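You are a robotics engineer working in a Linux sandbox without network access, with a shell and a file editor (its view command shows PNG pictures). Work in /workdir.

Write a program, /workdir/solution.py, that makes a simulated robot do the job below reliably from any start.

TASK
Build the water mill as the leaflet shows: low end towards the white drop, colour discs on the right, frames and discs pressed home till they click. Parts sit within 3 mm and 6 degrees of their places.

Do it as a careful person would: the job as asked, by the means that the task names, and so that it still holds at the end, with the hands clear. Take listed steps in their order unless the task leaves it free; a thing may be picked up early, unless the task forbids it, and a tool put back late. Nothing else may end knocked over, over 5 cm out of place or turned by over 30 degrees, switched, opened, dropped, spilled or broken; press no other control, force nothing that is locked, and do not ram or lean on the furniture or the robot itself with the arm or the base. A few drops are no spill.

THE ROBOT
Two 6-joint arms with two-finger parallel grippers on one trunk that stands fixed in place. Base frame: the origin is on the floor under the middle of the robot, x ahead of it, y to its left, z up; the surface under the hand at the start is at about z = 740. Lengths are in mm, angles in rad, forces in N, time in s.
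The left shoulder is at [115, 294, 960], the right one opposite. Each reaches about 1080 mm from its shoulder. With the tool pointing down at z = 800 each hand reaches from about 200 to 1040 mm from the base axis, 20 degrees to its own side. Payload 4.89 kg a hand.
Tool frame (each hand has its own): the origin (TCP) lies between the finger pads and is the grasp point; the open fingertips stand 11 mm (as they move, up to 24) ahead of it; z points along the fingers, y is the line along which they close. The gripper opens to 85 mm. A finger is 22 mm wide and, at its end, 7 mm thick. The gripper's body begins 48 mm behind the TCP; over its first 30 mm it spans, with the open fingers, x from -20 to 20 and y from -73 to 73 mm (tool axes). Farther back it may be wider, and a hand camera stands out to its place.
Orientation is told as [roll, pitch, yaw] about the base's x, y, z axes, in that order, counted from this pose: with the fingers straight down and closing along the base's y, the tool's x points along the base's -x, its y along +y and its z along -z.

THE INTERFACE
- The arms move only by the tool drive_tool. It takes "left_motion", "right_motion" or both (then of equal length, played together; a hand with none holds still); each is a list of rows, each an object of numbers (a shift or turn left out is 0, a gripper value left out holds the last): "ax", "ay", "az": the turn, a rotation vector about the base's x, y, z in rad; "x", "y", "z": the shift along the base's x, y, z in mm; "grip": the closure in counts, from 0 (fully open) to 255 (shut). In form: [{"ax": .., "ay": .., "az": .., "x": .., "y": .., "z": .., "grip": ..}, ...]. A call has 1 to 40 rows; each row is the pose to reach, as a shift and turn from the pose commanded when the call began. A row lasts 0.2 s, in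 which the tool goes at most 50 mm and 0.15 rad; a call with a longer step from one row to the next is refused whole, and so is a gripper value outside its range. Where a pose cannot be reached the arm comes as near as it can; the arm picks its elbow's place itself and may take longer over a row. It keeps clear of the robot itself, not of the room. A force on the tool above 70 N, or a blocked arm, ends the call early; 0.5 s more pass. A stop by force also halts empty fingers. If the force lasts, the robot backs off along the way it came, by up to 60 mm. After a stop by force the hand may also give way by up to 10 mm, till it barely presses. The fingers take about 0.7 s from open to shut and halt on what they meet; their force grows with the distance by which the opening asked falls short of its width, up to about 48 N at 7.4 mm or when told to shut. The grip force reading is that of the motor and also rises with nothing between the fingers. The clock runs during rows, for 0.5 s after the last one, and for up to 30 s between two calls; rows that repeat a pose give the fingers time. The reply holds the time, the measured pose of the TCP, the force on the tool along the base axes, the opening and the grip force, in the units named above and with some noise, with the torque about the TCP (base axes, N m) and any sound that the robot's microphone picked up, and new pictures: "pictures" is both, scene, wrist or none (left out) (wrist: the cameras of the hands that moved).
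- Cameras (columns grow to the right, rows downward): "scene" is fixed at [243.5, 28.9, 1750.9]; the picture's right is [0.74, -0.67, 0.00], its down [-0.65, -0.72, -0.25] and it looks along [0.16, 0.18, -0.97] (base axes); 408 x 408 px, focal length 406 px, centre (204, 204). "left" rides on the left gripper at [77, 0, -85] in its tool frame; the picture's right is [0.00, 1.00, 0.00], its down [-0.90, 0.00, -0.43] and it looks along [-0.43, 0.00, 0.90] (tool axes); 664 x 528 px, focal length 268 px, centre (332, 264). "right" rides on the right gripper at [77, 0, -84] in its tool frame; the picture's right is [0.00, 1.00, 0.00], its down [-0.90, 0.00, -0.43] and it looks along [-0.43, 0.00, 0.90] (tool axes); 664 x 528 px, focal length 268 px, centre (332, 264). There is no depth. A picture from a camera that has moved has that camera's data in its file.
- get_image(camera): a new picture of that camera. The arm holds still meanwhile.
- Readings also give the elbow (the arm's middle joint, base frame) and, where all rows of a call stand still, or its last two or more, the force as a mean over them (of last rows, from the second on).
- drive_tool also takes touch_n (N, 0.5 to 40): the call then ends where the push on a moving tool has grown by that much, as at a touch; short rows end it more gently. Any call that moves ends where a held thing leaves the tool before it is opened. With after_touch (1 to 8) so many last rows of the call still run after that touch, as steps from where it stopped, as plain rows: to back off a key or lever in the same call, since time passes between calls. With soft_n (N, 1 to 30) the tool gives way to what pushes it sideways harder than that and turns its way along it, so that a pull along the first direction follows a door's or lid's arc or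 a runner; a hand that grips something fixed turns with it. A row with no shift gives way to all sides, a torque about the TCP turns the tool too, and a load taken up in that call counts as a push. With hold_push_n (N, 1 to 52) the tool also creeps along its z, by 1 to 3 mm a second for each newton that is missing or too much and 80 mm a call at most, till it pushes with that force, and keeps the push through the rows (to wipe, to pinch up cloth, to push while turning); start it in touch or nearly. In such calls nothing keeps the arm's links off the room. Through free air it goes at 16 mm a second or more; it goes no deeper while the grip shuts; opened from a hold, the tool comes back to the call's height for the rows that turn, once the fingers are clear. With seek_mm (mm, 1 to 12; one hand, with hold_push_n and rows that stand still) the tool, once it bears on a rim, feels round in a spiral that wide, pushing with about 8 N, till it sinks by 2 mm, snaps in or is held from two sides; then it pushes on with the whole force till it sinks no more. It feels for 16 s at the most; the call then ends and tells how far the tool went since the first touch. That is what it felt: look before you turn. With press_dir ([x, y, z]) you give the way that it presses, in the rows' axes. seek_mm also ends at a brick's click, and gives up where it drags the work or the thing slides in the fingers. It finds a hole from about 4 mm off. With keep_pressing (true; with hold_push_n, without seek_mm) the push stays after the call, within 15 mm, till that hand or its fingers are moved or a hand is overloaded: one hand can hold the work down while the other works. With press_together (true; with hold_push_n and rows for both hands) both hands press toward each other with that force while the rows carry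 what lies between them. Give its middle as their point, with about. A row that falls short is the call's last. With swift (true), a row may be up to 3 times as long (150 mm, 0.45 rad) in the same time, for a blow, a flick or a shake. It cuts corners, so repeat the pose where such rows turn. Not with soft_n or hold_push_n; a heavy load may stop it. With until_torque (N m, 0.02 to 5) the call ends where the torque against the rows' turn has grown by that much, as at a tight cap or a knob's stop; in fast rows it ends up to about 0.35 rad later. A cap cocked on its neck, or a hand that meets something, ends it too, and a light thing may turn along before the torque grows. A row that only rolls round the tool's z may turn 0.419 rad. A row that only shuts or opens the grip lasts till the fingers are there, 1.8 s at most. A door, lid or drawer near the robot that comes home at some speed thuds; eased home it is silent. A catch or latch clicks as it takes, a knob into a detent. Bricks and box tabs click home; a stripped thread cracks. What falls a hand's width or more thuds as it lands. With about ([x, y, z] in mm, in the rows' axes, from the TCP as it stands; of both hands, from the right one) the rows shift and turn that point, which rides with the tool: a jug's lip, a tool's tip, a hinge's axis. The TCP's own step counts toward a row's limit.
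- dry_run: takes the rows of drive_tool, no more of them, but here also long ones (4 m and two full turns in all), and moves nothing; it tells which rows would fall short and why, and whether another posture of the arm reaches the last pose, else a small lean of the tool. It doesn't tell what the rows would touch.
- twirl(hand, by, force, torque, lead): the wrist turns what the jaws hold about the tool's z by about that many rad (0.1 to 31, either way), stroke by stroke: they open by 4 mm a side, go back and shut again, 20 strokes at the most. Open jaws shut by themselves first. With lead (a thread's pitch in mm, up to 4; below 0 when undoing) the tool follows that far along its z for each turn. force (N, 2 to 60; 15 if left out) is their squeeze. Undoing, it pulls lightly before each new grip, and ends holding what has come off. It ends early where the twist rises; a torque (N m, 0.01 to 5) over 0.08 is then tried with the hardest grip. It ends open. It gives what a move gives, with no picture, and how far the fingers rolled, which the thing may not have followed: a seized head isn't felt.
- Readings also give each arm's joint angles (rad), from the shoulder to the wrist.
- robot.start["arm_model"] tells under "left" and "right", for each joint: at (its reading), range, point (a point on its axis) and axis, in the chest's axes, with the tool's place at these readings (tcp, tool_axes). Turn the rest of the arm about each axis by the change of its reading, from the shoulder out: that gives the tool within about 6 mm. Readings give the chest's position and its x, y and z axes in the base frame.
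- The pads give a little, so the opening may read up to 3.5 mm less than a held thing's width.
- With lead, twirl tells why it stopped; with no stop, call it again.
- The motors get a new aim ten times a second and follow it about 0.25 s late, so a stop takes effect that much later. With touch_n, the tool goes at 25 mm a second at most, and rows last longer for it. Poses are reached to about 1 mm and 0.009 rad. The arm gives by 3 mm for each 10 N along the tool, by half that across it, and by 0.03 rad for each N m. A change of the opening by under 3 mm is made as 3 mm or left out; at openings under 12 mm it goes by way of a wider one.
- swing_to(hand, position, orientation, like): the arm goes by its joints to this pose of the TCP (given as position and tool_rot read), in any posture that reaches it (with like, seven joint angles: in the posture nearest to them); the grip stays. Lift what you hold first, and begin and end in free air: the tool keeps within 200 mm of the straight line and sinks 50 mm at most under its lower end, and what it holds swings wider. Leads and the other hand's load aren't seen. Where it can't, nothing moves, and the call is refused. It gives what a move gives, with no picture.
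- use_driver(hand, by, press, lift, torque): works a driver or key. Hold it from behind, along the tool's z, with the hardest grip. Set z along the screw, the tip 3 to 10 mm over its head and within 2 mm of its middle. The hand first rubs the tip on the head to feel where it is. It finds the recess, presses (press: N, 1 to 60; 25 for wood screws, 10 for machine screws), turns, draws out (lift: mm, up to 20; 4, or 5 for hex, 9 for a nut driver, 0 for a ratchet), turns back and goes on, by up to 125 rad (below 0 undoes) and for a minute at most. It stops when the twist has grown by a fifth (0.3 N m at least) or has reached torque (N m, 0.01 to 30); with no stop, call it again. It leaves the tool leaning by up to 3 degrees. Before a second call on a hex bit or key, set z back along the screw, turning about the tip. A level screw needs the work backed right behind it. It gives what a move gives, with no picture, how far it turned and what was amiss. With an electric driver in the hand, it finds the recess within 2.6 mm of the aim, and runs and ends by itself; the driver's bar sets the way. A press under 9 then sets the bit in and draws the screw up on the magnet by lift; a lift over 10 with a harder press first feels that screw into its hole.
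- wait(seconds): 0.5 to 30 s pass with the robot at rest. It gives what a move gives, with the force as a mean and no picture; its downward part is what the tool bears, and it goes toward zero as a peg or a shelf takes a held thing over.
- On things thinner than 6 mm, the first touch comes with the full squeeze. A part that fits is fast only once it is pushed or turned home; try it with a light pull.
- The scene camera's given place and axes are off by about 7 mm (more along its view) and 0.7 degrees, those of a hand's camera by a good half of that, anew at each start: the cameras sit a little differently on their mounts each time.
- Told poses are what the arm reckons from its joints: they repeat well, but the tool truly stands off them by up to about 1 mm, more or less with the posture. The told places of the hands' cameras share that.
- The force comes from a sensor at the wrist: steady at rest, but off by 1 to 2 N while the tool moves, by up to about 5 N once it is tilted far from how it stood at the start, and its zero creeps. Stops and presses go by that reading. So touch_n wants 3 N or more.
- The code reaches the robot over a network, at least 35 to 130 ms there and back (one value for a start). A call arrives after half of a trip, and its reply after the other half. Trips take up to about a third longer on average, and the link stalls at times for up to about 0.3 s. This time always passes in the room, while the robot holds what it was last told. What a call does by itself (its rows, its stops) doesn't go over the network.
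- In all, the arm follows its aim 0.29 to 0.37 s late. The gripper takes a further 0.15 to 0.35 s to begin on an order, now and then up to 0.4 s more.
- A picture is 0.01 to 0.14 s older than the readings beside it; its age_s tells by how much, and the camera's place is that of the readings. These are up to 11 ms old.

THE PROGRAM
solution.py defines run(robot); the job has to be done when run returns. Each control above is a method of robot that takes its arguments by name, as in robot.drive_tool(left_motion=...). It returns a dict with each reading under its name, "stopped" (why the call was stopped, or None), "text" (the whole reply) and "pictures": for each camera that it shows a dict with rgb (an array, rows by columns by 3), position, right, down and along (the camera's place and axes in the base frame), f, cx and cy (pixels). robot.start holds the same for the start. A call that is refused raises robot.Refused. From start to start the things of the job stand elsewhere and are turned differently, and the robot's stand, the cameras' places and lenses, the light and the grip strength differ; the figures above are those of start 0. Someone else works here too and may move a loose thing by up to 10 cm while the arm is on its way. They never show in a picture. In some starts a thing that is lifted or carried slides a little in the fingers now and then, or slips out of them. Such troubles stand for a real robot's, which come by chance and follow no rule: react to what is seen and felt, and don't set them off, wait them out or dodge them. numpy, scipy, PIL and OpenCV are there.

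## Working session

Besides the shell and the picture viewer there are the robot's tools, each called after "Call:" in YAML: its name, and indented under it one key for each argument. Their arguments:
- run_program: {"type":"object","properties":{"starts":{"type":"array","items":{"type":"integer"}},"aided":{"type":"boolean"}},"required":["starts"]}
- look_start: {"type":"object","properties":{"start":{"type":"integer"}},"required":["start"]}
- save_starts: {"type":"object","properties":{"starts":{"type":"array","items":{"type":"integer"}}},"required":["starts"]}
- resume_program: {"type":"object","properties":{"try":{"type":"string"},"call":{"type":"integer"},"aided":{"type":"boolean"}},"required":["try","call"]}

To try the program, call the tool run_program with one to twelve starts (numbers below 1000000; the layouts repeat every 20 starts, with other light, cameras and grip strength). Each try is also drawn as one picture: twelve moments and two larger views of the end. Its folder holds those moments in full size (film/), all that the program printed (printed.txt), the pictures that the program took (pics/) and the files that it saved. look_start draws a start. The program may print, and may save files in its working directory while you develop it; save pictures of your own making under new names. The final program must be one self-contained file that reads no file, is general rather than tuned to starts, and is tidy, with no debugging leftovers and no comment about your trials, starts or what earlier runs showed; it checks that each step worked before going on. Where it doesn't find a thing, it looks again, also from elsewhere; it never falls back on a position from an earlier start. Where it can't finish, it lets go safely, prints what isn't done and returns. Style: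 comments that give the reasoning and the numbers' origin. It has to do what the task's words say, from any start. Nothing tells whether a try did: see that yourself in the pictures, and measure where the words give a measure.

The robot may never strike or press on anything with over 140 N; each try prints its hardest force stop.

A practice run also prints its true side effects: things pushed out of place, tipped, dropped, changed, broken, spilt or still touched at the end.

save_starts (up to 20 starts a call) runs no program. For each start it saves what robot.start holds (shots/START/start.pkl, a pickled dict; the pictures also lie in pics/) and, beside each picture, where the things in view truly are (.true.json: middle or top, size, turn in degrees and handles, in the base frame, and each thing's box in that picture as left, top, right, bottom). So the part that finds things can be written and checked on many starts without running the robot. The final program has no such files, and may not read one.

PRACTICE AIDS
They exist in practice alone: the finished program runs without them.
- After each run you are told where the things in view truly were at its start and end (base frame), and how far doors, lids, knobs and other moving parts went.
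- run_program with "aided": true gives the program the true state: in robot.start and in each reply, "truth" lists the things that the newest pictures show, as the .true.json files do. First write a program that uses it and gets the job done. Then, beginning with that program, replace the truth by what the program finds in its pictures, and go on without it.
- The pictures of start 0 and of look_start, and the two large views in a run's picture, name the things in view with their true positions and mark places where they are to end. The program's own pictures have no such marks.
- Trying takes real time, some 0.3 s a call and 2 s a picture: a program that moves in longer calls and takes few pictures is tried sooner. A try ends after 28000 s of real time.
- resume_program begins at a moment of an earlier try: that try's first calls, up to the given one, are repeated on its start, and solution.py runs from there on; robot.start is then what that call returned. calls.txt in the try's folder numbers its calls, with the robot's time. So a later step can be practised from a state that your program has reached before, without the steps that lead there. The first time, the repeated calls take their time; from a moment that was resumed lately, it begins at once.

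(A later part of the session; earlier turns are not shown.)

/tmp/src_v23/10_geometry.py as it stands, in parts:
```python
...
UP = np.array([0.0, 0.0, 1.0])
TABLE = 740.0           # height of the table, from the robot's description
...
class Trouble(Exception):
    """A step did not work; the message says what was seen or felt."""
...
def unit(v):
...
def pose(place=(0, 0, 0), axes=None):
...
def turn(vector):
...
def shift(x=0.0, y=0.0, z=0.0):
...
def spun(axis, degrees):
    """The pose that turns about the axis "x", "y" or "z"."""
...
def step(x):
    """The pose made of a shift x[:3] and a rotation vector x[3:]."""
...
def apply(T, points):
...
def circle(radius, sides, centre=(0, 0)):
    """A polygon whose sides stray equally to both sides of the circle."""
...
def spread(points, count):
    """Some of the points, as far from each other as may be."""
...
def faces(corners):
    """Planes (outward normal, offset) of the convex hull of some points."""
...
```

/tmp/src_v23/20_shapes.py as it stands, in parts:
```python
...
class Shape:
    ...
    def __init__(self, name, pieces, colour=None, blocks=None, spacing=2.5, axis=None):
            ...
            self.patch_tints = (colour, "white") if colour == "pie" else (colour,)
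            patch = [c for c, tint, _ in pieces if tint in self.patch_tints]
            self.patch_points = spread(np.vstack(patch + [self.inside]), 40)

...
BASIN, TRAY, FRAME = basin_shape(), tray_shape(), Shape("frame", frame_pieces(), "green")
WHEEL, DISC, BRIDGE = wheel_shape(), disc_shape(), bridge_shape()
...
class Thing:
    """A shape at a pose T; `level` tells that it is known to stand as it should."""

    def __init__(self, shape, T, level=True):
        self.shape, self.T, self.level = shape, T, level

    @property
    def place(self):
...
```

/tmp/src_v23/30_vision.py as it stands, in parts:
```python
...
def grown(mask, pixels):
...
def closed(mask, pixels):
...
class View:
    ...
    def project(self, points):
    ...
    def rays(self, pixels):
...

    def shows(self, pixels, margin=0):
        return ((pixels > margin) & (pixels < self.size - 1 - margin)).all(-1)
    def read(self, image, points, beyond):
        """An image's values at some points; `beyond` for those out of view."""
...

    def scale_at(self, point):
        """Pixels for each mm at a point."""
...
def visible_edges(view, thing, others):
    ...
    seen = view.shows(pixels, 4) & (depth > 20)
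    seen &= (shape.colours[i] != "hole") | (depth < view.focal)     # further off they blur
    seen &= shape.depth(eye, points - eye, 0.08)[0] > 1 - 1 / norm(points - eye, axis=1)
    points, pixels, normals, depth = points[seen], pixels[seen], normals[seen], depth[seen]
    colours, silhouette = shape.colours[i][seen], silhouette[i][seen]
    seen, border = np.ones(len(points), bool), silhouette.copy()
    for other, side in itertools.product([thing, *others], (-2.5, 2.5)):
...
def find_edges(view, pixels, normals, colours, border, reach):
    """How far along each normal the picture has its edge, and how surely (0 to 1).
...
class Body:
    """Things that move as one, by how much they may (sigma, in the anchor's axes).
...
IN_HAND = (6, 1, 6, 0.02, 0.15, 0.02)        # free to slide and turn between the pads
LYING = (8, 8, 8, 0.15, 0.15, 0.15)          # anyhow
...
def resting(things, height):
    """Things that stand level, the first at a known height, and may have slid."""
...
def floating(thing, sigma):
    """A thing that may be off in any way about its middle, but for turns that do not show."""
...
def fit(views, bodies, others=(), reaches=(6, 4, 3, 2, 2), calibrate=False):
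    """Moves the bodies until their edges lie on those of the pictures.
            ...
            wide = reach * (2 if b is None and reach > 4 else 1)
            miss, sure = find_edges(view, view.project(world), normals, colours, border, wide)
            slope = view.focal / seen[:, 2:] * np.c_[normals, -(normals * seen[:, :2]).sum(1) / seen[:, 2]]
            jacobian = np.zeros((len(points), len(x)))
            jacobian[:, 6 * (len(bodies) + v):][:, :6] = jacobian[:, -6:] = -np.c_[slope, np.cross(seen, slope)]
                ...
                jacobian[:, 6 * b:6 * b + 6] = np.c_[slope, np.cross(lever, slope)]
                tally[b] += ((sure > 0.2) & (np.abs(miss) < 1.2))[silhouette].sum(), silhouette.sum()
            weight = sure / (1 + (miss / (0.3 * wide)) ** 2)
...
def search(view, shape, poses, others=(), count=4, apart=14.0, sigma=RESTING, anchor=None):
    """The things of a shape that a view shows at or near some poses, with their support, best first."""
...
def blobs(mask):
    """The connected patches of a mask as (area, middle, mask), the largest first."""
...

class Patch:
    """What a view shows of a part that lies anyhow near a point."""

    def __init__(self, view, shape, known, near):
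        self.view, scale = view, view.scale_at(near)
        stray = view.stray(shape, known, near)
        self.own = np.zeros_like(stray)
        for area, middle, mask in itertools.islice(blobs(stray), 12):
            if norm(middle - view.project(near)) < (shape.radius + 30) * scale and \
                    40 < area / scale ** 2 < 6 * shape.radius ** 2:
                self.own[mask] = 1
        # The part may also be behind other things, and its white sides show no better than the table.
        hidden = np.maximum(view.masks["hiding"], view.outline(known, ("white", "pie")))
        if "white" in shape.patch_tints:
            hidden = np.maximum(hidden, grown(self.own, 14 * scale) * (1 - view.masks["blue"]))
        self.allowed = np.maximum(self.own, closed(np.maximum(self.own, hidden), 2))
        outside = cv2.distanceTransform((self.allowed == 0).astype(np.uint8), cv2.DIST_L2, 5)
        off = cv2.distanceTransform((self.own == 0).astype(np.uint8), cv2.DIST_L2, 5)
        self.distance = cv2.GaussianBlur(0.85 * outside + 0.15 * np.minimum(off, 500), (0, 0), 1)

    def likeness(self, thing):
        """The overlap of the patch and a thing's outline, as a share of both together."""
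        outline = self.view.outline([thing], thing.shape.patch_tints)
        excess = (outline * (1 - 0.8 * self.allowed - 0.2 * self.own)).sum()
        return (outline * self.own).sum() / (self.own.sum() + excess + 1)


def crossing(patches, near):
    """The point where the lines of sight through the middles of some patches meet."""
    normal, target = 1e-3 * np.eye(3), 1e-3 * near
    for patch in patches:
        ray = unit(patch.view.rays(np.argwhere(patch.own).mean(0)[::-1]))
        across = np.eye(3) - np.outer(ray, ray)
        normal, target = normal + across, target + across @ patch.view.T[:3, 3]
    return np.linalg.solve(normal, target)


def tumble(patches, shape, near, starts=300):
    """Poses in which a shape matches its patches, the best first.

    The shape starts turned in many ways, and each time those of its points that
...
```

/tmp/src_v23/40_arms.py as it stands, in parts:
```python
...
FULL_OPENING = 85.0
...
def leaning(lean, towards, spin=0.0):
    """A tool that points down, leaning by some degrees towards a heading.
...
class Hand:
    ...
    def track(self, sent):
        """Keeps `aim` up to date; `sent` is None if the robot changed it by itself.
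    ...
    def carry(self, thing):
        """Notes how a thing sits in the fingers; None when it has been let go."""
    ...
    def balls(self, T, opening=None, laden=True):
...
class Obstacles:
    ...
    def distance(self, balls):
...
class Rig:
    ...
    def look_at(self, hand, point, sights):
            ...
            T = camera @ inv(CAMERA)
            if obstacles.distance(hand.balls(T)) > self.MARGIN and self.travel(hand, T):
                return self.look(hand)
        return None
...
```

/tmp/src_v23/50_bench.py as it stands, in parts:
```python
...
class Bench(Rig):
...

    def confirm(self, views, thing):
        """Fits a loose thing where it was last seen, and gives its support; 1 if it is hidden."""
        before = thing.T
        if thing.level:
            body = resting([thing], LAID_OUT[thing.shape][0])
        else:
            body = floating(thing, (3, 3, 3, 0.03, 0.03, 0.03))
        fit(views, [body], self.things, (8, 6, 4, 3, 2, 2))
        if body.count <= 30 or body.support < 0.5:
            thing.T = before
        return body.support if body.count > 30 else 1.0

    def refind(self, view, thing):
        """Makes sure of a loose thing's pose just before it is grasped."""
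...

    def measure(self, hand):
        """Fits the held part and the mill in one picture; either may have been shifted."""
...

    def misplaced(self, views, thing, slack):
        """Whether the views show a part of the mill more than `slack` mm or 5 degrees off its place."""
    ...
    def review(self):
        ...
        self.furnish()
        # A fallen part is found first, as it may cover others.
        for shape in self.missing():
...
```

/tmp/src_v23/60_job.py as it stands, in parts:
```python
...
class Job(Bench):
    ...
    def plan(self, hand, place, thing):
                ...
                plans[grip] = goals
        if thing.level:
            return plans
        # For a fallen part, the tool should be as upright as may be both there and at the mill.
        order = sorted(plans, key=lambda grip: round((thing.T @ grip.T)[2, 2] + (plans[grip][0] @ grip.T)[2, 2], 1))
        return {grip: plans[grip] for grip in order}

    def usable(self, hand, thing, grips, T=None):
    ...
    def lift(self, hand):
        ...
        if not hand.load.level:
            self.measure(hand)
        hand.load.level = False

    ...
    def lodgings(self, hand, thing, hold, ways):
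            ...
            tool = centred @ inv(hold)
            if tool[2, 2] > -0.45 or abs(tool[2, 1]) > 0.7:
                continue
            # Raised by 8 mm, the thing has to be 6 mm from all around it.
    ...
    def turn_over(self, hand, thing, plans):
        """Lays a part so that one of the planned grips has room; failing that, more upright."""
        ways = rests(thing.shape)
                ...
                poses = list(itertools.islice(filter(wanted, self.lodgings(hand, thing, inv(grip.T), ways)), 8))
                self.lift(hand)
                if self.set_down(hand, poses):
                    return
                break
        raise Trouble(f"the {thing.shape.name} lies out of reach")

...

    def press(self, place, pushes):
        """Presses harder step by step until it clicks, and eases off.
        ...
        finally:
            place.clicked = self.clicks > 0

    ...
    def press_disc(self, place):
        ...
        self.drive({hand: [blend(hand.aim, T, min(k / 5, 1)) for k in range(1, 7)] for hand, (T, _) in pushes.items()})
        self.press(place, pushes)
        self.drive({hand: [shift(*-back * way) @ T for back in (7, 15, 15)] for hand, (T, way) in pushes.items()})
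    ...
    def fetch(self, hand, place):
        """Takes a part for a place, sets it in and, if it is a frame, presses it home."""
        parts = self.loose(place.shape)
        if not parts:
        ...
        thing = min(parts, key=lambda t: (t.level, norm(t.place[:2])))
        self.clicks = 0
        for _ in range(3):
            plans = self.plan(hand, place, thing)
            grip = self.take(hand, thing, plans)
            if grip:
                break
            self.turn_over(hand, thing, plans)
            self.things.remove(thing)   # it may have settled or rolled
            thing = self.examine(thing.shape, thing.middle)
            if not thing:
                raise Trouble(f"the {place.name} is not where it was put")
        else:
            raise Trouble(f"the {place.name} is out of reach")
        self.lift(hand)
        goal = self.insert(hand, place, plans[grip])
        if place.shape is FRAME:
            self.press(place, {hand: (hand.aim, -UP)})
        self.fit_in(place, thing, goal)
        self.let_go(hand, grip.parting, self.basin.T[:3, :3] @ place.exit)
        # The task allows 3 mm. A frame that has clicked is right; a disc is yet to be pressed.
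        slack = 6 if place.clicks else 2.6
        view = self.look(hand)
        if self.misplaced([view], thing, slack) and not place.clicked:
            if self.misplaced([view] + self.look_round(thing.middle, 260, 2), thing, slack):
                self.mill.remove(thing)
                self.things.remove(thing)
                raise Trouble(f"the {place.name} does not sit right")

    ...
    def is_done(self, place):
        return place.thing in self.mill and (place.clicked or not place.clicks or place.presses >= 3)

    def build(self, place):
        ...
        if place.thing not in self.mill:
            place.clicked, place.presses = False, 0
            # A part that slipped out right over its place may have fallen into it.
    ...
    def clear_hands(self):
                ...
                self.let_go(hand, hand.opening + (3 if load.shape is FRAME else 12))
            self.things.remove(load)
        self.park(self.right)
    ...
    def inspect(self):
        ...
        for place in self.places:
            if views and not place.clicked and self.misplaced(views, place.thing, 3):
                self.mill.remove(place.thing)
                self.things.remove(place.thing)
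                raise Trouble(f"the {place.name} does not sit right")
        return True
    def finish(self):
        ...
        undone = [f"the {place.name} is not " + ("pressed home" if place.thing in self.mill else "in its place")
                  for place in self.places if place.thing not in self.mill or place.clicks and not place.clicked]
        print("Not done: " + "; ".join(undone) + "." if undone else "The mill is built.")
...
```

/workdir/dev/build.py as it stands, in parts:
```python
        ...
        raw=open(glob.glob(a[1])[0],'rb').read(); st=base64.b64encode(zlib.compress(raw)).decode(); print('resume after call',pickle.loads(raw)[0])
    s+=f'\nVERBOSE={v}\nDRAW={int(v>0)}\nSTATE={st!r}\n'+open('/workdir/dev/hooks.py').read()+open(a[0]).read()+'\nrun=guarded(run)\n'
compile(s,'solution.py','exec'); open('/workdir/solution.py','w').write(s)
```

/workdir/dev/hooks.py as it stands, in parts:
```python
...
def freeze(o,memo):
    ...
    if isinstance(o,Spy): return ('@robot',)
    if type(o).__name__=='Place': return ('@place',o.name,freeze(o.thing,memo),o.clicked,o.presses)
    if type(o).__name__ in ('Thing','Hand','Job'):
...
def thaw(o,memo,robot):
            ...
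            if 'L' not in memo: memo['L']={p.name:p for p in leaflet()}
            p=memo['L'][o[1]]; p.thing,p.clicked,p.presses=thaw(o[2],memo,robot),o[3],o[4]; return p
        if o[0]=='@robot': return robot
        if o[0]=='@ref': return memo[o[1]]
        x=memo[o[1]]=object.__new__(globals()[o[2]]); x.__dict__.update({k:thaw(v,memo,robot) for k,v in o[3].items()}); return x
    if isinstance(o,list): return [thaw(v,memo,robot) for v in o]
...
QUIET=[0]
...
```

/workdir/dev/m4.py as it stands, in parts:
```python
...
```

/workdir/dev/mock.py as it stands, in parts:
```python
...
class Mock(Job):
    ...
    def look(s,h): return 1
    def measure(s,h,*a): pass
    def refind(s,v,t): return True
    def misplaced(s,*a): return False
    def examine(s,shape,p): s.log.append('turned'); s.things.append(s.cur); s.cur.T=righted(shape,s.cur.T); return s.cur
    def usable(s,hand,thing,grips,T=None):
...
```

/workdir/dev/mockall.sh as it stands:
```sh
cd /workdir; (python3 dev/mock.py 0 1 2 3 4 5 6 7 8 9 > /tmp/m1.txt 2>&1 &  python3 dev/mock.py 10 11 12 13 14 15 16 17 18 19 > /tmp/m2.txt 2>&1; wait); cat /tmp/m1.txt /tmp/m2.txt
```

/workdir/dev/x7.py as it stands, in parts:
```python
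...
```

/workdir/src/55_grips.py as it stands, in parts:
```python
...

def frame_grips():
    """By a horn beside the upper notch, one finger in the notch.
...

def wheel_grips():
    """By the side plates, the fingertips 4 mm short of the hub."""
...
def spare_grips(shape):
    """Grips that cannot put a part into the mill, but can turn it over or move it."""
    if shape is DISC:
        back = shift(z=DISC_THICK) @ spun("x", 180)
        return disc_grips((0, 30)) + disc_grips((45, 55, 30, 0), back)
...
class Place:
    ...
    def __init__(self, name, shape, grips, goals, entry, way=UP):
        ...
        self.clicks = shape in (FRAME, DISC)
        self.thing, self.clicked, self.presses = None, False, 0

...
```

```bash
cd /workdir
python3 - <<'E'
s=open('src/30_vision.py').read()
s=s.replace('''    def shows(self, pixels, margin=0):''','''    def slopes(self, points, normals):
        """How the pixels of some points move along their normals as the points move (base axes)."""
        seen = apply(inv(self.T), points)
        depth = np.maximum(seen[..., 2:], 20)
        away = -(normals * seen[..., :2]).sum(-1, keepdims=True) / depth
        return self.focal / depth * np.concatenate([normals, away], axis=-1) @ self.T[:3, :3].T

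    def shows(self, pixels, margin=0):''')
s=s.replace('''    seen &= (shape.colours[i] != "hole") | (depth < view.focal)     # further off they blur
''','''    seen &= (shape.colours[i] != "hole") | (depth < view.focal)     # further off they blur
    # What is dark on an edge's inner side is the gripper's linkage in front of it.
    inner = np.clip(pixels - 1.5 * normals + 0.5, 0, view.size - 1).astype(int)
    seen &= (view.masks["dark"][inner[:, 1], inner[:, 0]] == 0) | np.isin(shape.colours[i], ("dark", "hole"))
''')
s=s.replace('''            slope = view.focal / seen[:, 2:] * np.c_[normals, -(normals * seen[:, :2]).sum(1) / seen[:, 2]]
''','''            slope = view.slopes(world, normals) @ view.T[:3, :3]
''')
a=s.index('class Patch:')
s=s[:a]+'''class Patch:
    """What a view shows of a part that lies anyhow near a point."""

    COMPASS = unit(circle(1, 20))

    def __init__(self, view, shape, known, near):
        self.view, scale = view, view.scale_at(near)
        stray = view.stray(shape, known, near)
        self.own = np.zeros_like(stray)
        for area, middle, mask in itertools.islice(blobs(stray), 12):
            if norm(middle - view.project(near)) < (shape.radius + 30) * scale and \\
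                    40 < area / scale ** 2 < 6 * shape.radius ** 2:
                self.own[mask] = 1
        if not self.own.any():
            return
        # The part may also be behind other things, and its white sides show no better than the table.
        hidden = np.maximum(view.masks["hiding"] * (1 - self.own), view.outline(known, ("white", "pie")))
        self.allowed = np.maximum(self.own, closed(np.maximum(self.own, hidden), 2))
        if "white" in shape.patch_tints:
            self.allowed = np.maximum(self.allowed, grown(self.own, 14 * scale) * (1 - view.masks["blue"]))
        outside = cv2.distanceTransform((self.allowed == 0).astype(np.uint8), cv2.DIST_L2, 5)
        self.distance = cv2.GaussianBlur(outside, (0, 0), 1)
        self.downhill = np.dstack(np.gradient(self.distance)[::-1])
        # How far it reaches in each direction, and whether it may go on unseen there.
        pixels = np.argwhere(self.own)[:, ::-1]
        furthest = pixels[(pixels @ self.COMPASS.T).argmax(0)]
        self.middle, self.reach = pixels.mean(0), (furthest * self.COMPASS).sum(1)
        beyond = grown(-grown(-self.allowed * (1 - self.own), 2), 4)
        self.cut = (beyond[furthest[:, 1], furthest[:, 0]] > 0) | ~view.shows(furthest, 3)

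    def pulls(self, points, tolerance):
        """How the patch pulls on sets of points: the points, directions in the picture, pixels, weights.

        Points outside it are pulled in. The outermost ones are pulled to its rim, but
        less so from further inside than `tolerance`, since a second part may share the patch.
        """
        pixels = self.view.project(points)
        index = np.clip(pixels + 0.5, 0, self.view.size - 1).astype(int)
        outside = self.distance[index[..., 1], index[..., 0]] * self.view.shows(pixels)
        reaches = pixels @ self.COMPASS.T
        outermost = np.take_along_axis(points, reaches.argmax(1)[..., None], axis=1)
        excess = reaches.max(1) - self.reach
        weight = np.where(excess > 0, np.where(self.cut, 0.02, 1.0), 1 / (1 + (excess / tolerance) ** 2))
        return (np.hstack([points, outermost]),
                np.hstack([self.downhill[index[..., 1], index[..., 0]], np.tile(self.COMPASS, (len(points), 1, 1))]),
                np.hstack([outside, excess]), np.hstack([(outside > 0) / (1 + outside / tolerance), weight]))

    def likeness(self, thing):
        """The overlap of the patch and a thing's outline, as a share of both together."""
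        outline = self.view.outline([thing], thing.shape.patch_tints)
        excess = (outline * (1 - 0.8 * self.allowed - 0.2 * self.own)).sum()
        return (outline * self.own).sum() / (self.own.sum() + excess + 1)


def crossing(patches, near):
    """The point where the lines of sight through the middles of some patches meet."""
    normal, target = 1e-3 * np.eye(3), 1e-3 * near
    for patch in patches:
        ray = unit(patch.view.rays(patch.middle))
        across = np.eye(3) - np.outer(ray, ray)
        normal, target = normal + across, target + across @ patch.view.T[:3, 3]
    return np.linalg.solve(normal, target)


def tumble(patches, shape, near, starts=600):
    """Different poses in which a shape matches its patches, the best first.

    The shape starts turned in many ways, and the patches pull on it (Gauss-Newton).
    """
    axes = Rotation.random(starts, random_state=0).as_matrix()
    middles = np.tile(crossing(patches, near), (starts, 1))
    for tolerance in np.geomspace(40, 2, 30):
        points = (shape.patch_points - shape.middle) @ axes.transpose(0, 2, 1) + middles[:, None]
        normal, gradient, cost = 0.1 * np.diag([1, 1, 1] + [shape.radius ** 2 / 4] * 3), 0, 0
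        for patch in patches:
            pulled, directions, miss, weight = patch.pulls(points, tolerance)
            slope = patch.view.slopes(pulled, directions)
            jacobian = np.concatenate([slope, np.cross(pulled - middles[:, None], slope)], axis=2)
            weighted = (jacobian * weight[..., None]).transpose(0, 2, 1)
            normal, gradient = normal + weighted @ jacobian, gradient + weighted @ miss[..., None]
            cost = cost + np.log1p(weight * miss ** 2).sum(1)
        change = -np.linalg.solve(normal, gradient)[..., 0]
        middles, axes = middles + change[:, :3], turn(change[:, 3:]) @ axes
    distinct, outlines = [], []
    for k in np.argsort(cost):
        T = pose(middles[k] - axes[k] @ shape.middle, axes[k])
        points = apply(T, shape.skin)
        if points[:, 2].min() > TABLE - 10 and len(distinct) < 12 and \\
                all(cKDTree(points).query(other)[0].max() > 0.12 * shape.radius for other in outlines):
            distinct.append(Thing(shape, T, level=False))
            outlines.append(points)
    return distinct
'''
open('src/30_vision.py','w').write(s)
s=open('src/20_shapes.py').read()
s=s.replace('''            patch = [c for c, tint, _ in pieces if tint in self.patch_tints]
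            self.patch_points = spread(np.vstack(patch + [self.inside]), 40)''','''            patch = np.vstack([c for c, tint, _ in pieces if tint in self.patch_tints])
            self.patch_points = np.vstack([spread(patch[ConvexHull(patch).vertices], 32), spread(self.inside, 16)])''')
open('src/20_shapes.py','w').write(s)
E
cat > dev/rec.py <<'E'
# python3 dev/rec.py run_start shape n1 n2 n3 [-k]  (-k: forget the loose ones of that shape)
exec(open('/workdir/dev/lib.py').read())
a=sys.argv[1:]; forget='-k' in a; a=[x for x in a if x!='-k']; shape=SHAPES[a[1].upper()]
vs=[getview(a[0],int(n)) for n in a[2:]]; j=vs[-1][1]; views=[v[0] for v in vs]
if forget: j.things=[t for t in j.things if t not in j.loose(shape)]
b=j.room[-1]; lo=[p[3] for p in b if p[:3].sum()<0]; hi=[-p[3] for p in b if p[:3].sum()>0]
near=np.array([(min(-p[3]/p[k] for p in b if abs(p[k])>0.5)+max(-p[3]/p[k] for p in b if abs(p[k])>0.5))/2 for k in (0,1)]+[765])
for rep in range(2 if forget else 1):
    t0=time.time(); P=[p for v in views for p in [Patch(v,shape,j.things,near)] if p.own.any()]; G=tumble(P,shape,near); print('tumble',round(time.time()-t0,1),'s',[int(p.cut.sum()) for p in P])
    R=[]
    for t in G:
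        T0=t.T.copy(); body=floating(t,LYING); fit(views,[body],j.things,(10,8,6,6,4,3,2,2))
        for v in views: v.T=v.told@v.mount
        l=np.mean([p.likeness(t) for p in P]); print(show(T0),'->',show(t.T),f'sup {body.support:.2f} n {body.count} like {l:.2f}'); R.append((body.support+l,t))
    t=max(R,key=lambda x:x[0])[1]; j.things.append(t)
W=Image.new('RGB',(1328,528*((len(views)+1)//2)))
for k,v in enumerate(views): W.paste(overlay(v,j.loose(shape),1,others=j.things),(664*(k%2),528*(k//2)))
W.save('/workdir/m.png')
E
python3 dev/rec.py 23_17 frame 81 84 87; python3 dev/rec.py 25_4 frame 34 37 40 -k
```

```text
tumble 1.3 s [5, 0, 4]
[244.3 607.3 764.4] [87.3   2.33 86.6 ] -> [244.1 607.  765.1] [87.29  0.05 86.15] sup 0.90 n 844 like 0.98
[337.  686.7 741. ] [-73.68   4.81 175.17] -> [337.  680.9 761.4] [-81.04   7.5  171.75] sup 0.31 n 843 like 0.86
tumble 1.0 s [0, 4, 3]
[640.7 439.4 760.1] [-25.98   0.43   0.28] -> [639.3 435.2 766.5] [-27.81   0.43  -0.24] sup 0.62 n 751 like 0.85
[639.7 460.4 753. ] [-11.62   5.31  17.5 ] -> [640.3 436.3 765.5] [-26.79   0.36   0.94] sup 0.49 n 757 like 0.84
[641.7 448.  756.6] [-20.24   2.92   7.62] -> [639.4 435.2 766.2] [-28.05   0.37  -0.21] sup 0.61 n 748 like 0.85
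[707.3 524.6 842. ] [-149.27   81.77   64.53] -> [708.5 518.1 841.8] [179.78  84.07  31.77] sup 0.19 n 545 like 0.55
[635.4 469.4 751.9] [-4.75  6.57 24.98] -> [641.4 441.5 763.3] [-23.08   2.1    5.72] sup 0.45 n 719 like 0.80
[715.4 518.9 829.6] [-167.4    87.9    41.14] -> [718.2 506.  834.5] [103.59  82.67 -52.71] sup 0.30 n 581 like 0.55
[630.9 478.4 751.1] [ 2.71  6.28 32.49] -> [637.3 455.7 758.6] [-13.84   5.95  15.36] sup 0.40 n 612 like 0.66
[653.  478.5 893.4] [-169.8    -6.74   37.62] -> [653.5 474.9 897. ] [-167.78   -5.79   37.55] sup 0.25 n 562 like 0.50
[710.  530.4 840.6] [-124.44   70.91   90.96] -> [711.2 528.4 841.2] [-124.83   68.44   89.22] sup 0.18 n 500 like 0.45
[629.  494.7 750. ] [10.79 -1.97 40.93] -> [619.  493.2 753.9] [12.74  1.69 41.46] sup 0.28 n 602 like 0.50
[712.  552.  840.4] [136.32 -65.55 -97.73] -> [712.3 546.8 847.1] [136.02 -64.18 -98.73] sup 0.11 n 637 like 0.46
[582.4 437.2 809. ] [-110.76  -81.68  -24.45] -> [577.4 434.5 817.5] [-127.41  -78.     -7.06] sup 0.22 n 514 like 0.50
tumble 1.0 s [10, 12, 16]Traceback (most recent call last):
  File "/workdir/dev/rec.py", line 15, in <module>
    t=max(R,key=lambda x:x[0])[1]; j.things.append(t)
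      ~~~^^^^^^^^^^^^^^^^^^^^^
ValueError: max() iterable argument is empty
```

```bash
cd /workdir && python3 dev/m4.py 25_15:f74 25_15:f40
```

```text
(no output)
```

View /workdir/m.png

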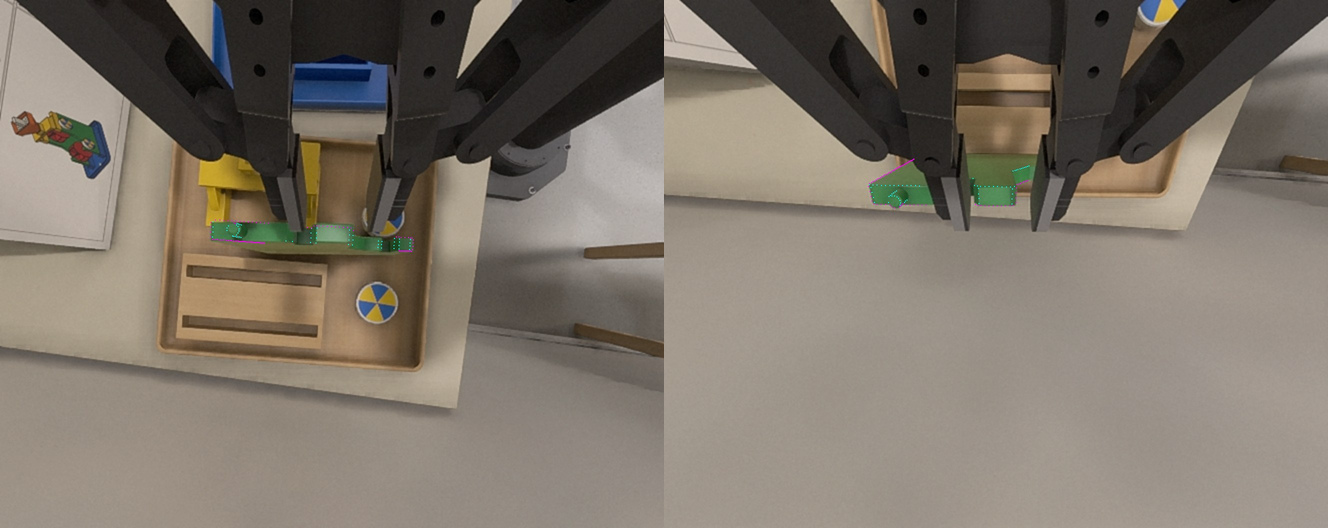

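```bash
cd /workdir && python3 - <<'E'
def sub(f,a,b,n=1):
    s=open(f).read(); assert s.count(a)>=1,(f,a); open(f,'w').write(s.replace(a,b) if n==0 else s.replace(a,b,n))
V,A,B,G,J='src/30_vision.py','src/40_arms.py','src/50_bench.py','src/55_grips.py','src/60_job.py'
sub(V,'''    # What is dark on an edge's inner side is the gripper's linkage in front of it.
    inner = np.clip(pixels - 1.5 * normals + 0.5, 0, view.size - 1).astype(int)
    seen &= (view.masks["dark"][inner[:, 1], inner[:, 0]] == 0) | np.isin(shape.colours[i], ("dark", "hole"))
''','')
sub(V,'''    def scale_at(self, point):''','''    def covered(self, pixels, colour):
        """Which pixels show the gripper, or a part of another colour, in front of whatever is there."""
        u, v = np.clip(pixels + 0.5, 0, self.size - 1).astype(int).T
        return self.masks["hiding"][v, u] > self.masks[colour][v, u]

    def scale_at(self, point):''')
sub(V,'''            miss, sure = find_edges(view, view.project(world), normals, colours, border, wide)''',
'''            pixels = view.project(world)
            miss, sure = find_edges(view, pixels, normals, colours, border, wide)''')
sub(V,'''                tally[b] += ((sure > 0.2) & (np.abs(miss) < 1.2))[silhouette].sum(), silhouette.sum()''',
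'''                counted = silhouette & ((colours == "hole") | ~view.covered(pixels - 2 * normals, thing.shape.colour))
                tally[b] += ((sure > 0.2) & (np.abs(miss) < 1.2))[counted].sum(), counted.sum()''')
sub('src/20_shapes.py','''    """A shape at a pose T; `level` tells that it is known to stand as it should."""

    def __init__(self, shape, T, level=True):
        self.shape, self.T, self.level = shape, T, level
''','''    """A shape at a pose T.

    `level` tells that it stands as it was laid out, `fast` that it has clicked home.
    """

    def __init__(self, shape, T, level=True):
        self.shape, self.T, self.level, self.fast = shape, T, level, False
''')
sub(A,'''            if obstacles.distance(hand.balls(T)) > self.MARGIN and self.travel(hand, T):
                return self.look(hand)''','''            if obstacles.distance(hand.balls(T, FULL_OPENING)) > self.MARGIN and self.travel(hand, T):
                if hand.opening < FULL_OPENING - 5:     # open fingers hide least
                    self.grip(hand, FULL_OPENING)
                return self.look(hand)''')
s=open(B).read()
a=s.index('    def confirm('); b=s.index('    def refind(')
s=s[:a]+'''    def confirm(self, views, thing):
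        """Fits a loose thing where it was last seen, and gives its support; 1 if it is hidden."""
        before = thing.T
        if thing.level:
            body = resting([thing], LAID_OUT[thing.shape][0])
        else:   # how it is turned is known from close views from several sides
            body = floating(thing, (3, 3, 3, 0.003, 0.003, 0.003))
        fit(views, [body], self.things, (8, 6, 4, 3, 2, 2))
        if body.count <= 30 or body.support < 0.5:
            thing.T = before
        return body.support if body.count > 30 else 1.0

'''+s[b:]
a=s.index('    def measure('); b=s.index('    def misplaced(')
s=s[:a]+'''    def measure(self, hand, with_mill=True):
        """Fits the held part and the mill in one picture; either may have been shifted."""
        view, load = self.look(hand), hand.load
        others = [t for t in self.things if t is not load]
        for second_try in (False, True):
            before = [t.T for t in (load, *self.mill)]
            held, mill = Body([load], hand.T, IN_HAND), resting(self.mill, TABLE)
            fit([view], [held, mill] if with_mill else [held], others, (8, 6, 4, 3, 2, 2))
            slid, moved = held.count > 30 and held.support < 0.55, mill.count > 60 and mill.support < 0.4
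            if slid or held.count <= 30:
                load.T = before[0]
            if moved or mill.count <= 60:
                for thing, T in zip(self.mill, before[1:]):
                    thing.T = T
            if not (slid or moved) or second_try:
                break
            if slid:
                slides = itertools.product(range(-21, 22, 3), range(-21, 22, 3), np.radians(range(-45, 46, 5)))
                poses = np.array([hand.T @ step(np.array([x, 0, z, 0, a, 0])) @ hand.hold for x, z, a in slides])
                for _, found in search(view, load.shape, poses, others, 6, 6, IN_HAND, hand.T)[:1]:
                    load.T = found.T
            if moved:
                self.find_mill(view)
        hand.carry(load)
        if slid or moved:
            raise Trouble(f"the {load.shape.name if slid else 'mill'} is not where it was")

'''+s[b:]
a=s.index('        # A fallen part is found first')
s=s[:a]+'''        # The frames go first, since a fallen one may cover other parts.
        for shape in dict.fromkeys(PARTS):
            doubted = [t for t in self.mill if t.shape is shape and not t.fast and self.misplaced(views, t, 5)]
            doubted += [t for t in self.loose(shape) if self.confirm(views, t) < 0.6]
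            for thing in doubted:
                self.forget(thing)
            while shape in self.missing() and self.hunt(views, shape, doubted):
                pass

    def forget(self, thing):
        self.things, self.mill = ([t for t in known if t is not thing] for known in (self.things, self.mill))

    def hunt(self, views, shape, former):
        """Takes a close look at the largest stray patches of a part's colour; tells if one is the part."""
        spots = []
        for view in views:
            for area, middle, _ in itertools.islice(blobs(view.stray(shape, self.things, self.basin.place)), 20):
                eye, ray = view.T[:3, 3], view.rays(middle)
                point = eye + ray * (TABLE + shape.radius / 2 - eye[2]) / min(ray[2], -0.1)
                size = area / (view.scale_at(point) * shape.radius) ** 2
                if 0.1 < size < 6 and norm(point - self.basin.place) < 520 and self.on_table(point, 40):
                    spots.append((min(size, 1.0), point))
        # A patch counts the more, the more views agree on it.
        spots.sort(key=lambda spot: -sum(size for size, point in spots if norm(point - spot[1]) < 50))
        tried = []
        for _, point in spots:
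            if len(tried) < 3 and all(norm(point - other) > 70 for other in tried):
                tried.append(point)
                if self.examine(shape, point, former):
                    return True
        return False

    def examine(self, shape, point, former):
        """Looks from close by for parts of a shape near a point; tells if it found one.

        `former` are such parts at their last known poses.
        """
        # However the part lies there, it is within this block.
        (x, y, z), r = point, shape.radius
        self.room.append(block(x - r, x + r, y - r, y + r, z1=z + r + 10))
        try:
            views = self.look_round(point, 210 + r)
        finally:
            self.room.pop()
        found = []
        while shape in self.missing() and (thing := self.recognise(views, shape, point, former)):
            self.things.append(thing)
            found.append(thing)
        if len(found) > 1:      # one may lean on the other
            fit(views, [floating(thing, LYING) for thing in found], self.things)
        return bool(found)

    def recognise(self, views, shape, near, former):
        """A part that some close views show near a point, in whatever pose; or None."""
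        patches = [patch for view in views for patch in [Patch(view, shape, self.things, near)] if patch.own.any()]
        if len(patches) < 2:
            return None
        guesses = tumble(patches, shape, near)
        if shape.axis is not None:  # its patch is the same with the ends swapped
            middle = shift(*shape.patch_points.mean(0) * np.eye(3)[shape.axis])
            guesses += [T @ middle @ spun("x", 180) @ inv(middle) for T in guesses[:3]]
        guesses += [thing.T for thing in (self.find(patches[0].view, shape, near, 60), *former) if thing]
        twins, rated = [t for t in self.things if t.shape is shape], []
        for T in guesses:
            thing = Thing(shape, T, level=False)
            body = floating(thing, LYING)
            fit(views, [body], self.things, (14, 10, 8, 6, 6, 4, 3, 2, 2))
            for view in views:
                view.T = view.told @ view.mount
            likeness = np.mean([patch.likeness(thing) for patch in patches])
            if body.support > 0.45 and likeness > 0.35 and apply(thing.T, shape.skin)[:, 2].min() > TABLE - 4 \\
                    and all(norm(thing.middle - twin.middle) > 11 for twin in twins):
                rated.append((body.support + likeness, thing))
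        if not rated:
            return None
        thing = max(rated, key=lambda pair: pair[0])[1]
        thing.T = righted(shape, thing.T)
        return thing


'''
open(B,'w').write(s)
sub(V,'''            distinct.append(Thing(shape, T, level=False))''','''            distinct.append(T)''')
s=open(G).read()
a=s.index('def frame_grips'); b=s.index('def wheel_grips')
s=s[:a]+'''def frame_grips(leans=(55, 50, 45, 40, 35, 30, 25, 62, 70, 80, 90, 12, 0)):
    """By a horn beside the upper notch, one finger in the notch.

    The wall behind the rack leaves the wrist no room for a grip by the faces. The
    front horn is above the frame's centre of mass. Only a finger's last 10 mm are
    thin enough for the notch, and only close to the horn, so the hand is set
    0.85 mm off the horn's middle, 8 mm beyond its top corner. The more the tool
    leans, the further the pads reach down the horn: 12 mm at 55 degrees, the most
    at which it still passes over the other frame. The rest are for fallen frames.
    """
    grips = []
    for (x, width), lean, side in itertools.product(((-1.7, 26.4), (50.2, 51.3)), leans, (1, -1)):
        axes = leaning(lean, 90 * side)
        # The pads stay off the notch's floor and short of the far face, the holders off the near one.
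        lower = np.interp(lean, (55, 66, 105, 135), (3, 6, 6.9, 2.1))
        depth = np.interp(lean, (90, 135), (7.8, -1.2))
        tip = apply(shift(x, -6 * side, 158) @ axes, (lower, 0, depth))
        # Between 25 and 45 degrees, a camera on top would see the frame edge on.
        for spin in (180, 0) if lean > 45 else (0, 180):
            grips.append(Grip(tip, axes @ spun("z", spin), width, width + 3.1, width + 3.1))
    return grips


'''+s[b:]
s=s.replace('''    if shape is DISC:
        back = shift''','''    if shape is FRAME:
        return frame_grips((105, 120, 135))
    if shape is DISC:
        back = shift''')
s=s.replace("self.thing, self.clicked, self.presses = None, False, 0","self.thing, self.presses = None, 0")
open(G,'w').write(s)
sub(J,'''        if thing.level:
            return plans
        # For a fallen part, the tool should be as upright as may be both there and at the mill.
        order = sorted(plans, key=lambda grip: round((thing.T @ grip.T)[2, 2] + (plans[grip][0] @ grip.T)[2, 2], 1))
        return {grip: plans[grip] for grip in order}
''','''        return plans
''')
sub(J,'''            self.measure(hand)
        hand.load.level = False''','''            self.measure(hand, with_mill=False)
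        hand.load.level = False''')
sub(J,'''            if tool[2, 2] > -0.45 or abs(tool[2, 1]) > 0.7:
                continue''','''            if tool[2, 2] > 0.3 or abs(tool[2, 1]) > 0.7:
                continue''')
sub(J,'''    def press(self, place, pushes):''','''    def press(self, place, thing, pushes):''')
sub(J,"place.clicked = self.clicks > 0","thing.fast = self.clicks > 0")
sub(J,"self.press(place, pushes)","self.press(place, place.thing, pushes)")
sub(J,'''            self.press(place, {hand: (hand.aim, -UP)})
        self.fit_in''','''            self.press(place, thing, {hand: (hand.aim, -UP)})
        self.fit_in''')
sub(J,'''        self.press(place, {hand: (hand.aim, -UP)})
        self.let_go''','''        self.press(place, place.thing, {hand: (hand.aim, -UP)})
        self.let_go''')
s=open(J).read()
a=s.index('        parts = self.loose(place.shape)'); b=s.index('        self.lift(hand)\n        goal = self.insert')
s=s[:a]+'''        self.clicks = 0
        for _ in range(4):
            # A fallen part goes first, as it may lie on others. Else the nearest leaves the hand most room.
            parts = sorted(self.loose(place.shape), key=lambda t: (t.level, norm(t.middle[:2])))
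            if not parts:
                raise Trouble(f"the {place.name} is not to be seen")
            for thing in parts:
                plans = self.plan(hand, place, thing)
                grip = self.take(hand, thing, plans)
                if grip or self.turn_over(hand, thing, plans):
                    break
            else:
                raise Trouble(f"the {place.name} lies out of reach")
            if grip:
                break
            self.forget(thing)      # it may have settled or rolled
            self.examine(thing.shape, thing.middle, [thing])
        else:
            raise Trouble(f"the {place.name} does not come to lie within reach")
'''+s[b:]
s=s.replace('''        """Lays a part so that one of the planned grips has room; failing that, more upright."""''','''        """Lays a part so that a planned grip has room or, failing that, more upright; tells if it did."""''')
s=s.replace('''                if self.set_down(hand, poses):
                    return
                break
        raise Trouble(f"the {thing.shape.name} lies out of reach")''','''                if not self.set_down(hand, poses):
                    raise Trouble(f"there is no way to lay the {thing.shape.name} down")
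                return True
        return False''')
s=s.replace('''        if self.misplaced([view], thing, slack) and not place.clicked:''','''        if self.misplaced([view], thing, slack) and not thing.fast:''')
s=s.replace('''                self.mill.remove(thing)
                self.things.remove(thing)
''','''                self.forget(thing)
''').replace('''                self.mill.remove(place.thing)
                self.things.remove(place.thing)
''','''                self.forget(place.thing)
''').replace("self.things.remove(load)","self.forget(load)")
s=s.replace("(place.clicked or not place.clicks","(place.thing.fast or not place.clicks").replace("place.clicked, place.presses = False, 0","place.presses = 0")
s=s.replace("views and not place.clicked and","views and not place.thing.fast and").replace("place.clicks and not place.clicked","place.clicks and not place.thing.fast")
open(J,'w').write(s)
sub(B,'''            self.things.remove(thing)
            raise Trouble(f"the {thing.shape.name} is not where it was")''','''            self.forget(thing)
            raise Trouble(f"the {thing.shape.name} is not where it was")''')
sub('dev/hooks.py',"freeze(o.thing,memo),o.clicked,o.presses)","freeze(o.thing,memo),0,o.presses)")
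sub('dev/hooks.py',"p.thing,p.clicked,p.presses=thaw(o[2],memo,robot),o[3],o[4]; return p","p.thing,p.presses=thaw(o[2],memo,robot),o[4]\n            if o[3]: p.thing.fast=True\n            return p")
sub('dev/hooks.py',"x=memo[o[1]]=object.__new__(globals()[o[2]]); x.__dict__.update(","x=memo[o[1]]=object.__new__(globals()[o[2]]); x.fast=False; x.__dict__.update(")
sub('dev/mock.py',"def examine(s,shape,p):","def examine(s,shape,p,f):")
sub('dev/mock.py',"def measure(s,h,*a): pass","def measure(s,h,*a,**k): pass")
# quieter logs for the hypothesis fits, and an overlay of what was recognised
open('dev/hooks.py','a').write('''
_rec=Bench.recognise
def recognise(self,views,shape,near,former):
    QUIET[0]+=1; t=_rec(self,views,shape,near,former); QUIET[0]-=1
    print('   RECOGNISED',shape.name,len(views),'views near',near.round(),t and show(t.T))
    if t and DRAW:
        W=Image.new('RGB',(664*len(views),528))
        for k,v in enumerate(views): W.paste(overlay(v,[t],self.things,1),(664*k,0))
        W.save(f'rec_{SPY.n:03d}.jpg',quality=88)
    return t
Bench.recognise=recognise
_take=Job.take
def take(self,hand,thing,grips):
    g=_take(self,hand,thing,grips)
    print('   TAKE',thing.shape.name,show(thing.T),g and f'lean in part {np.degrees(np.arccos(-g.T[2,2])):.0f} dir {g.T[:3,2].round(2)} world {(thing.T@g.T)[:3,2].round(2)} w{g.width}')
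    return g
Job.take=take
''')
open('dev/x9.py','w').write('''# frames only; lets each go once, at a random moment of its lift or carry
Job.inspect=lambda s:True
Job.SETBACKS=7
NPLACES=2; DROP=(FRAME,); LIMIT=2
RNG=None; PLAN={'n':0,'rows':None,'seen':set()}
_drive=Rig.drive
def drive(self,paths,grip=None,**o):
    h=self.left
    if h.load and h in paths and grip is None and not o and h.load.shape in DROP and PLAN['n']<LIMIT and len(self.mill) not in PLAN['seen']:
        if PLAN['rows'] is None: PLAN['rows']=int(RNG.integers(3,22))
        P=paths[h]
        if PLAN['rows']<len(P):
            k=PLAN['rows']; PLAN['seen'].add(len(self.mill)); PLAN['n']+=1; PLAN['rows']=None
            P=list(P[:k+3]); P+=[P[-1]]*(k+3-len(P))
            rows=self.rows(h,P)
            for r in rows[k:]: r['grip']=int(255*(1-(h.width+4)/85))
            print('INJECT drop of',h.load.shape.name,'at',apply(P[k]@h.hold,[0,0,0]).round())
            r=self.robot.drive_tool(left_motion=rows); h.read(r); h.track(None)
            r=self.robot.wait(seconds=1); h.read(r)
            self.things.remove(h.load); h.carry(None); raise Trouble('injected')
        PLAN['rows']-=len(P)
    return _drive(self,paths,grip,**o)
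Rig.drive=drive
def run(robot):
    global RNG
    RNG=np.random.default_rng(int(robot.start['pictures']['scene']['rgb'].sum())+SALT)
    j=begin(robot); j.places=j.places[:NPLACES]
    whole(j)
SALT=0
''')
E
grep -n "clicked" src/*.py; python3 dev/mock.py 0 1 8 17; python3 dev/build.py dev/x9.py
```

```text
src/20_shapes.py:230:    `level` tells that it stands as it was laid out, `fast` that it has clicked home.
src/60_job.py:257:        # The task allows 3 mm. A frame that has clicked is right; a disc is yet to be pressed.
0 | g0 h75|g0 h75|g0 h183|g0 h203|g0 h163 l40 r40|g0 h218 l40 r40|g0 h202|g0 h244|g0 h298|v3 856 7s
1 | g20 h116|g12 h97|g0 h183|g1 h189|g5 h52 l32 r40|g2 h138 l40 r40|g0 h432|g0 h244|g0 h298|v3 941 8s
8 | g4 h195|g0 h75|g0 h183|g0 h203|g3 h188 l40 r40|g1 h218 l32 r40|g1 h432|g0 h244|g0 h298|v3 916 8s
17 | g0 h75|g0 h75|g0 h183|g0 h203|none spare turned none spare turned g16 h188 l40 r32|g4 h218 l40 r40|g0 h217|g0 h244|g0 h298|v3 1029 11s
```

```bash
cd /workdir && ls && ls src dev runs | head -120 && wc -l src/*.py && cat dev/x9.py
```

```text
all.txt
dev
m.png
m1.png
pics
runs
shots
solution.py
src
start0
dev:
base.py
build.py
col.py
cstat.py
e1.py
e2.py
e3.py
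e4.py
eng.py
fit1.py
fit2.py
fit3.py
fit4.py
fix0.pkl
hooks.py
lib.py
m4.py
mock.py
mockall.sh
mont.py
ortho.py
rec.py
shapefit.py
shapes.py
show.py
slides.py
t1.py
t2.py
t3.py
t4.py
t5.py
t6.py
t7.py
x1.py
x2.py
x3.py
x4.py
x5.py
x6.py
x7.py
x8.py
x9.py

runs:
002_start0
003_start0
004_start0
005_start0
006_start0
007_start0
008_start0
009_start0
010_start0
011_start0
012_start0
013_start0
014_start0
015_start0
016_start0
017_start0
018_start0
019_start0
020_start0
021_start1
021_start2
021_start3
021_start4
021_start5
021_start6
022_start10
022_start11
022_start12
022_start13
022_start5
022_start7
022_start8
022_start9
023_start14
023_start15
023_start16
023_start17
024_start11
024_start15
024_start17
024_start4
025_start11
025_start15
025_start17
025_start4
026_start4

src:
10_geometry.py
20_shapes.py
30_vision.py
40_arms.py
50_bench.py
55_grips.py
60_job.py
   119 src/10_geometry.py
   248 src/20_shapes.py
   452 src/30_vision.py
   380 src/40_arms.py
   360 src/50_bench.py
   138 src/55_grips.py
   354 src/60_job.py
  2051 total
# frames only; lets each go once, at a random moment of its lift or carry
Job.inspect=lambda s:True
Job.SETBACKS=7
NPLACES=2; DROP=(FRAME,); LIMIT=2
RNG=None; PLAN={'n':0,'rows':None,'seen':set()}
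_drive=Rig.drive
def drive(self,paths,grip=None,**o):
    h=self.left
    if h.load and h in paths and grip is None and not o and h.load.shape in DROP and PLAN['n']<LIMIT and len(self.mill) not in PLAN['seen']:
        if PLAN['rows'] is None: PLAN['rows']=int(RNG.integers(3,22))
        P=paths[h]
        if PLAN['rows']<len(P):
            k=PLAN['rows']; PLAN['seen'].add(len(self.mill)); PLAN['n']+=1; PLAN['rows']=None
            P=list(P[:k+3]); P+=[P[-1]]*(k+3-len(P))
            rows=self.rows(h,P)
            for r in rows[k:]: r['grip']=int(255*(1-(h.width+4)/85))
            print('INJECT drop of',h.load.shape.name,'at',apply(P[k]@h.hold,[0,0,0]).round())
            r=self.robot.drive_tool(left_motion=rows); h.read(r); h.track(None)
            r=self.robot.wait(seconds=1); h.read(r)
            self.things.remove(h.load); h.carry(None); raise Trouble('injected')
        PLAN['rows']-=len(P)
    return _drive(self,paths,grip,**o)
Rig.drive=drive
def run(robot):
    global RNG
    RNG=np.random.default_rng(int(robot.start['pictures']['scene']['rgb'].sum())+SALT)
    j=begin(robot); j.places=j.places[:NPLACES]
    whole(j)
SALT=0
```

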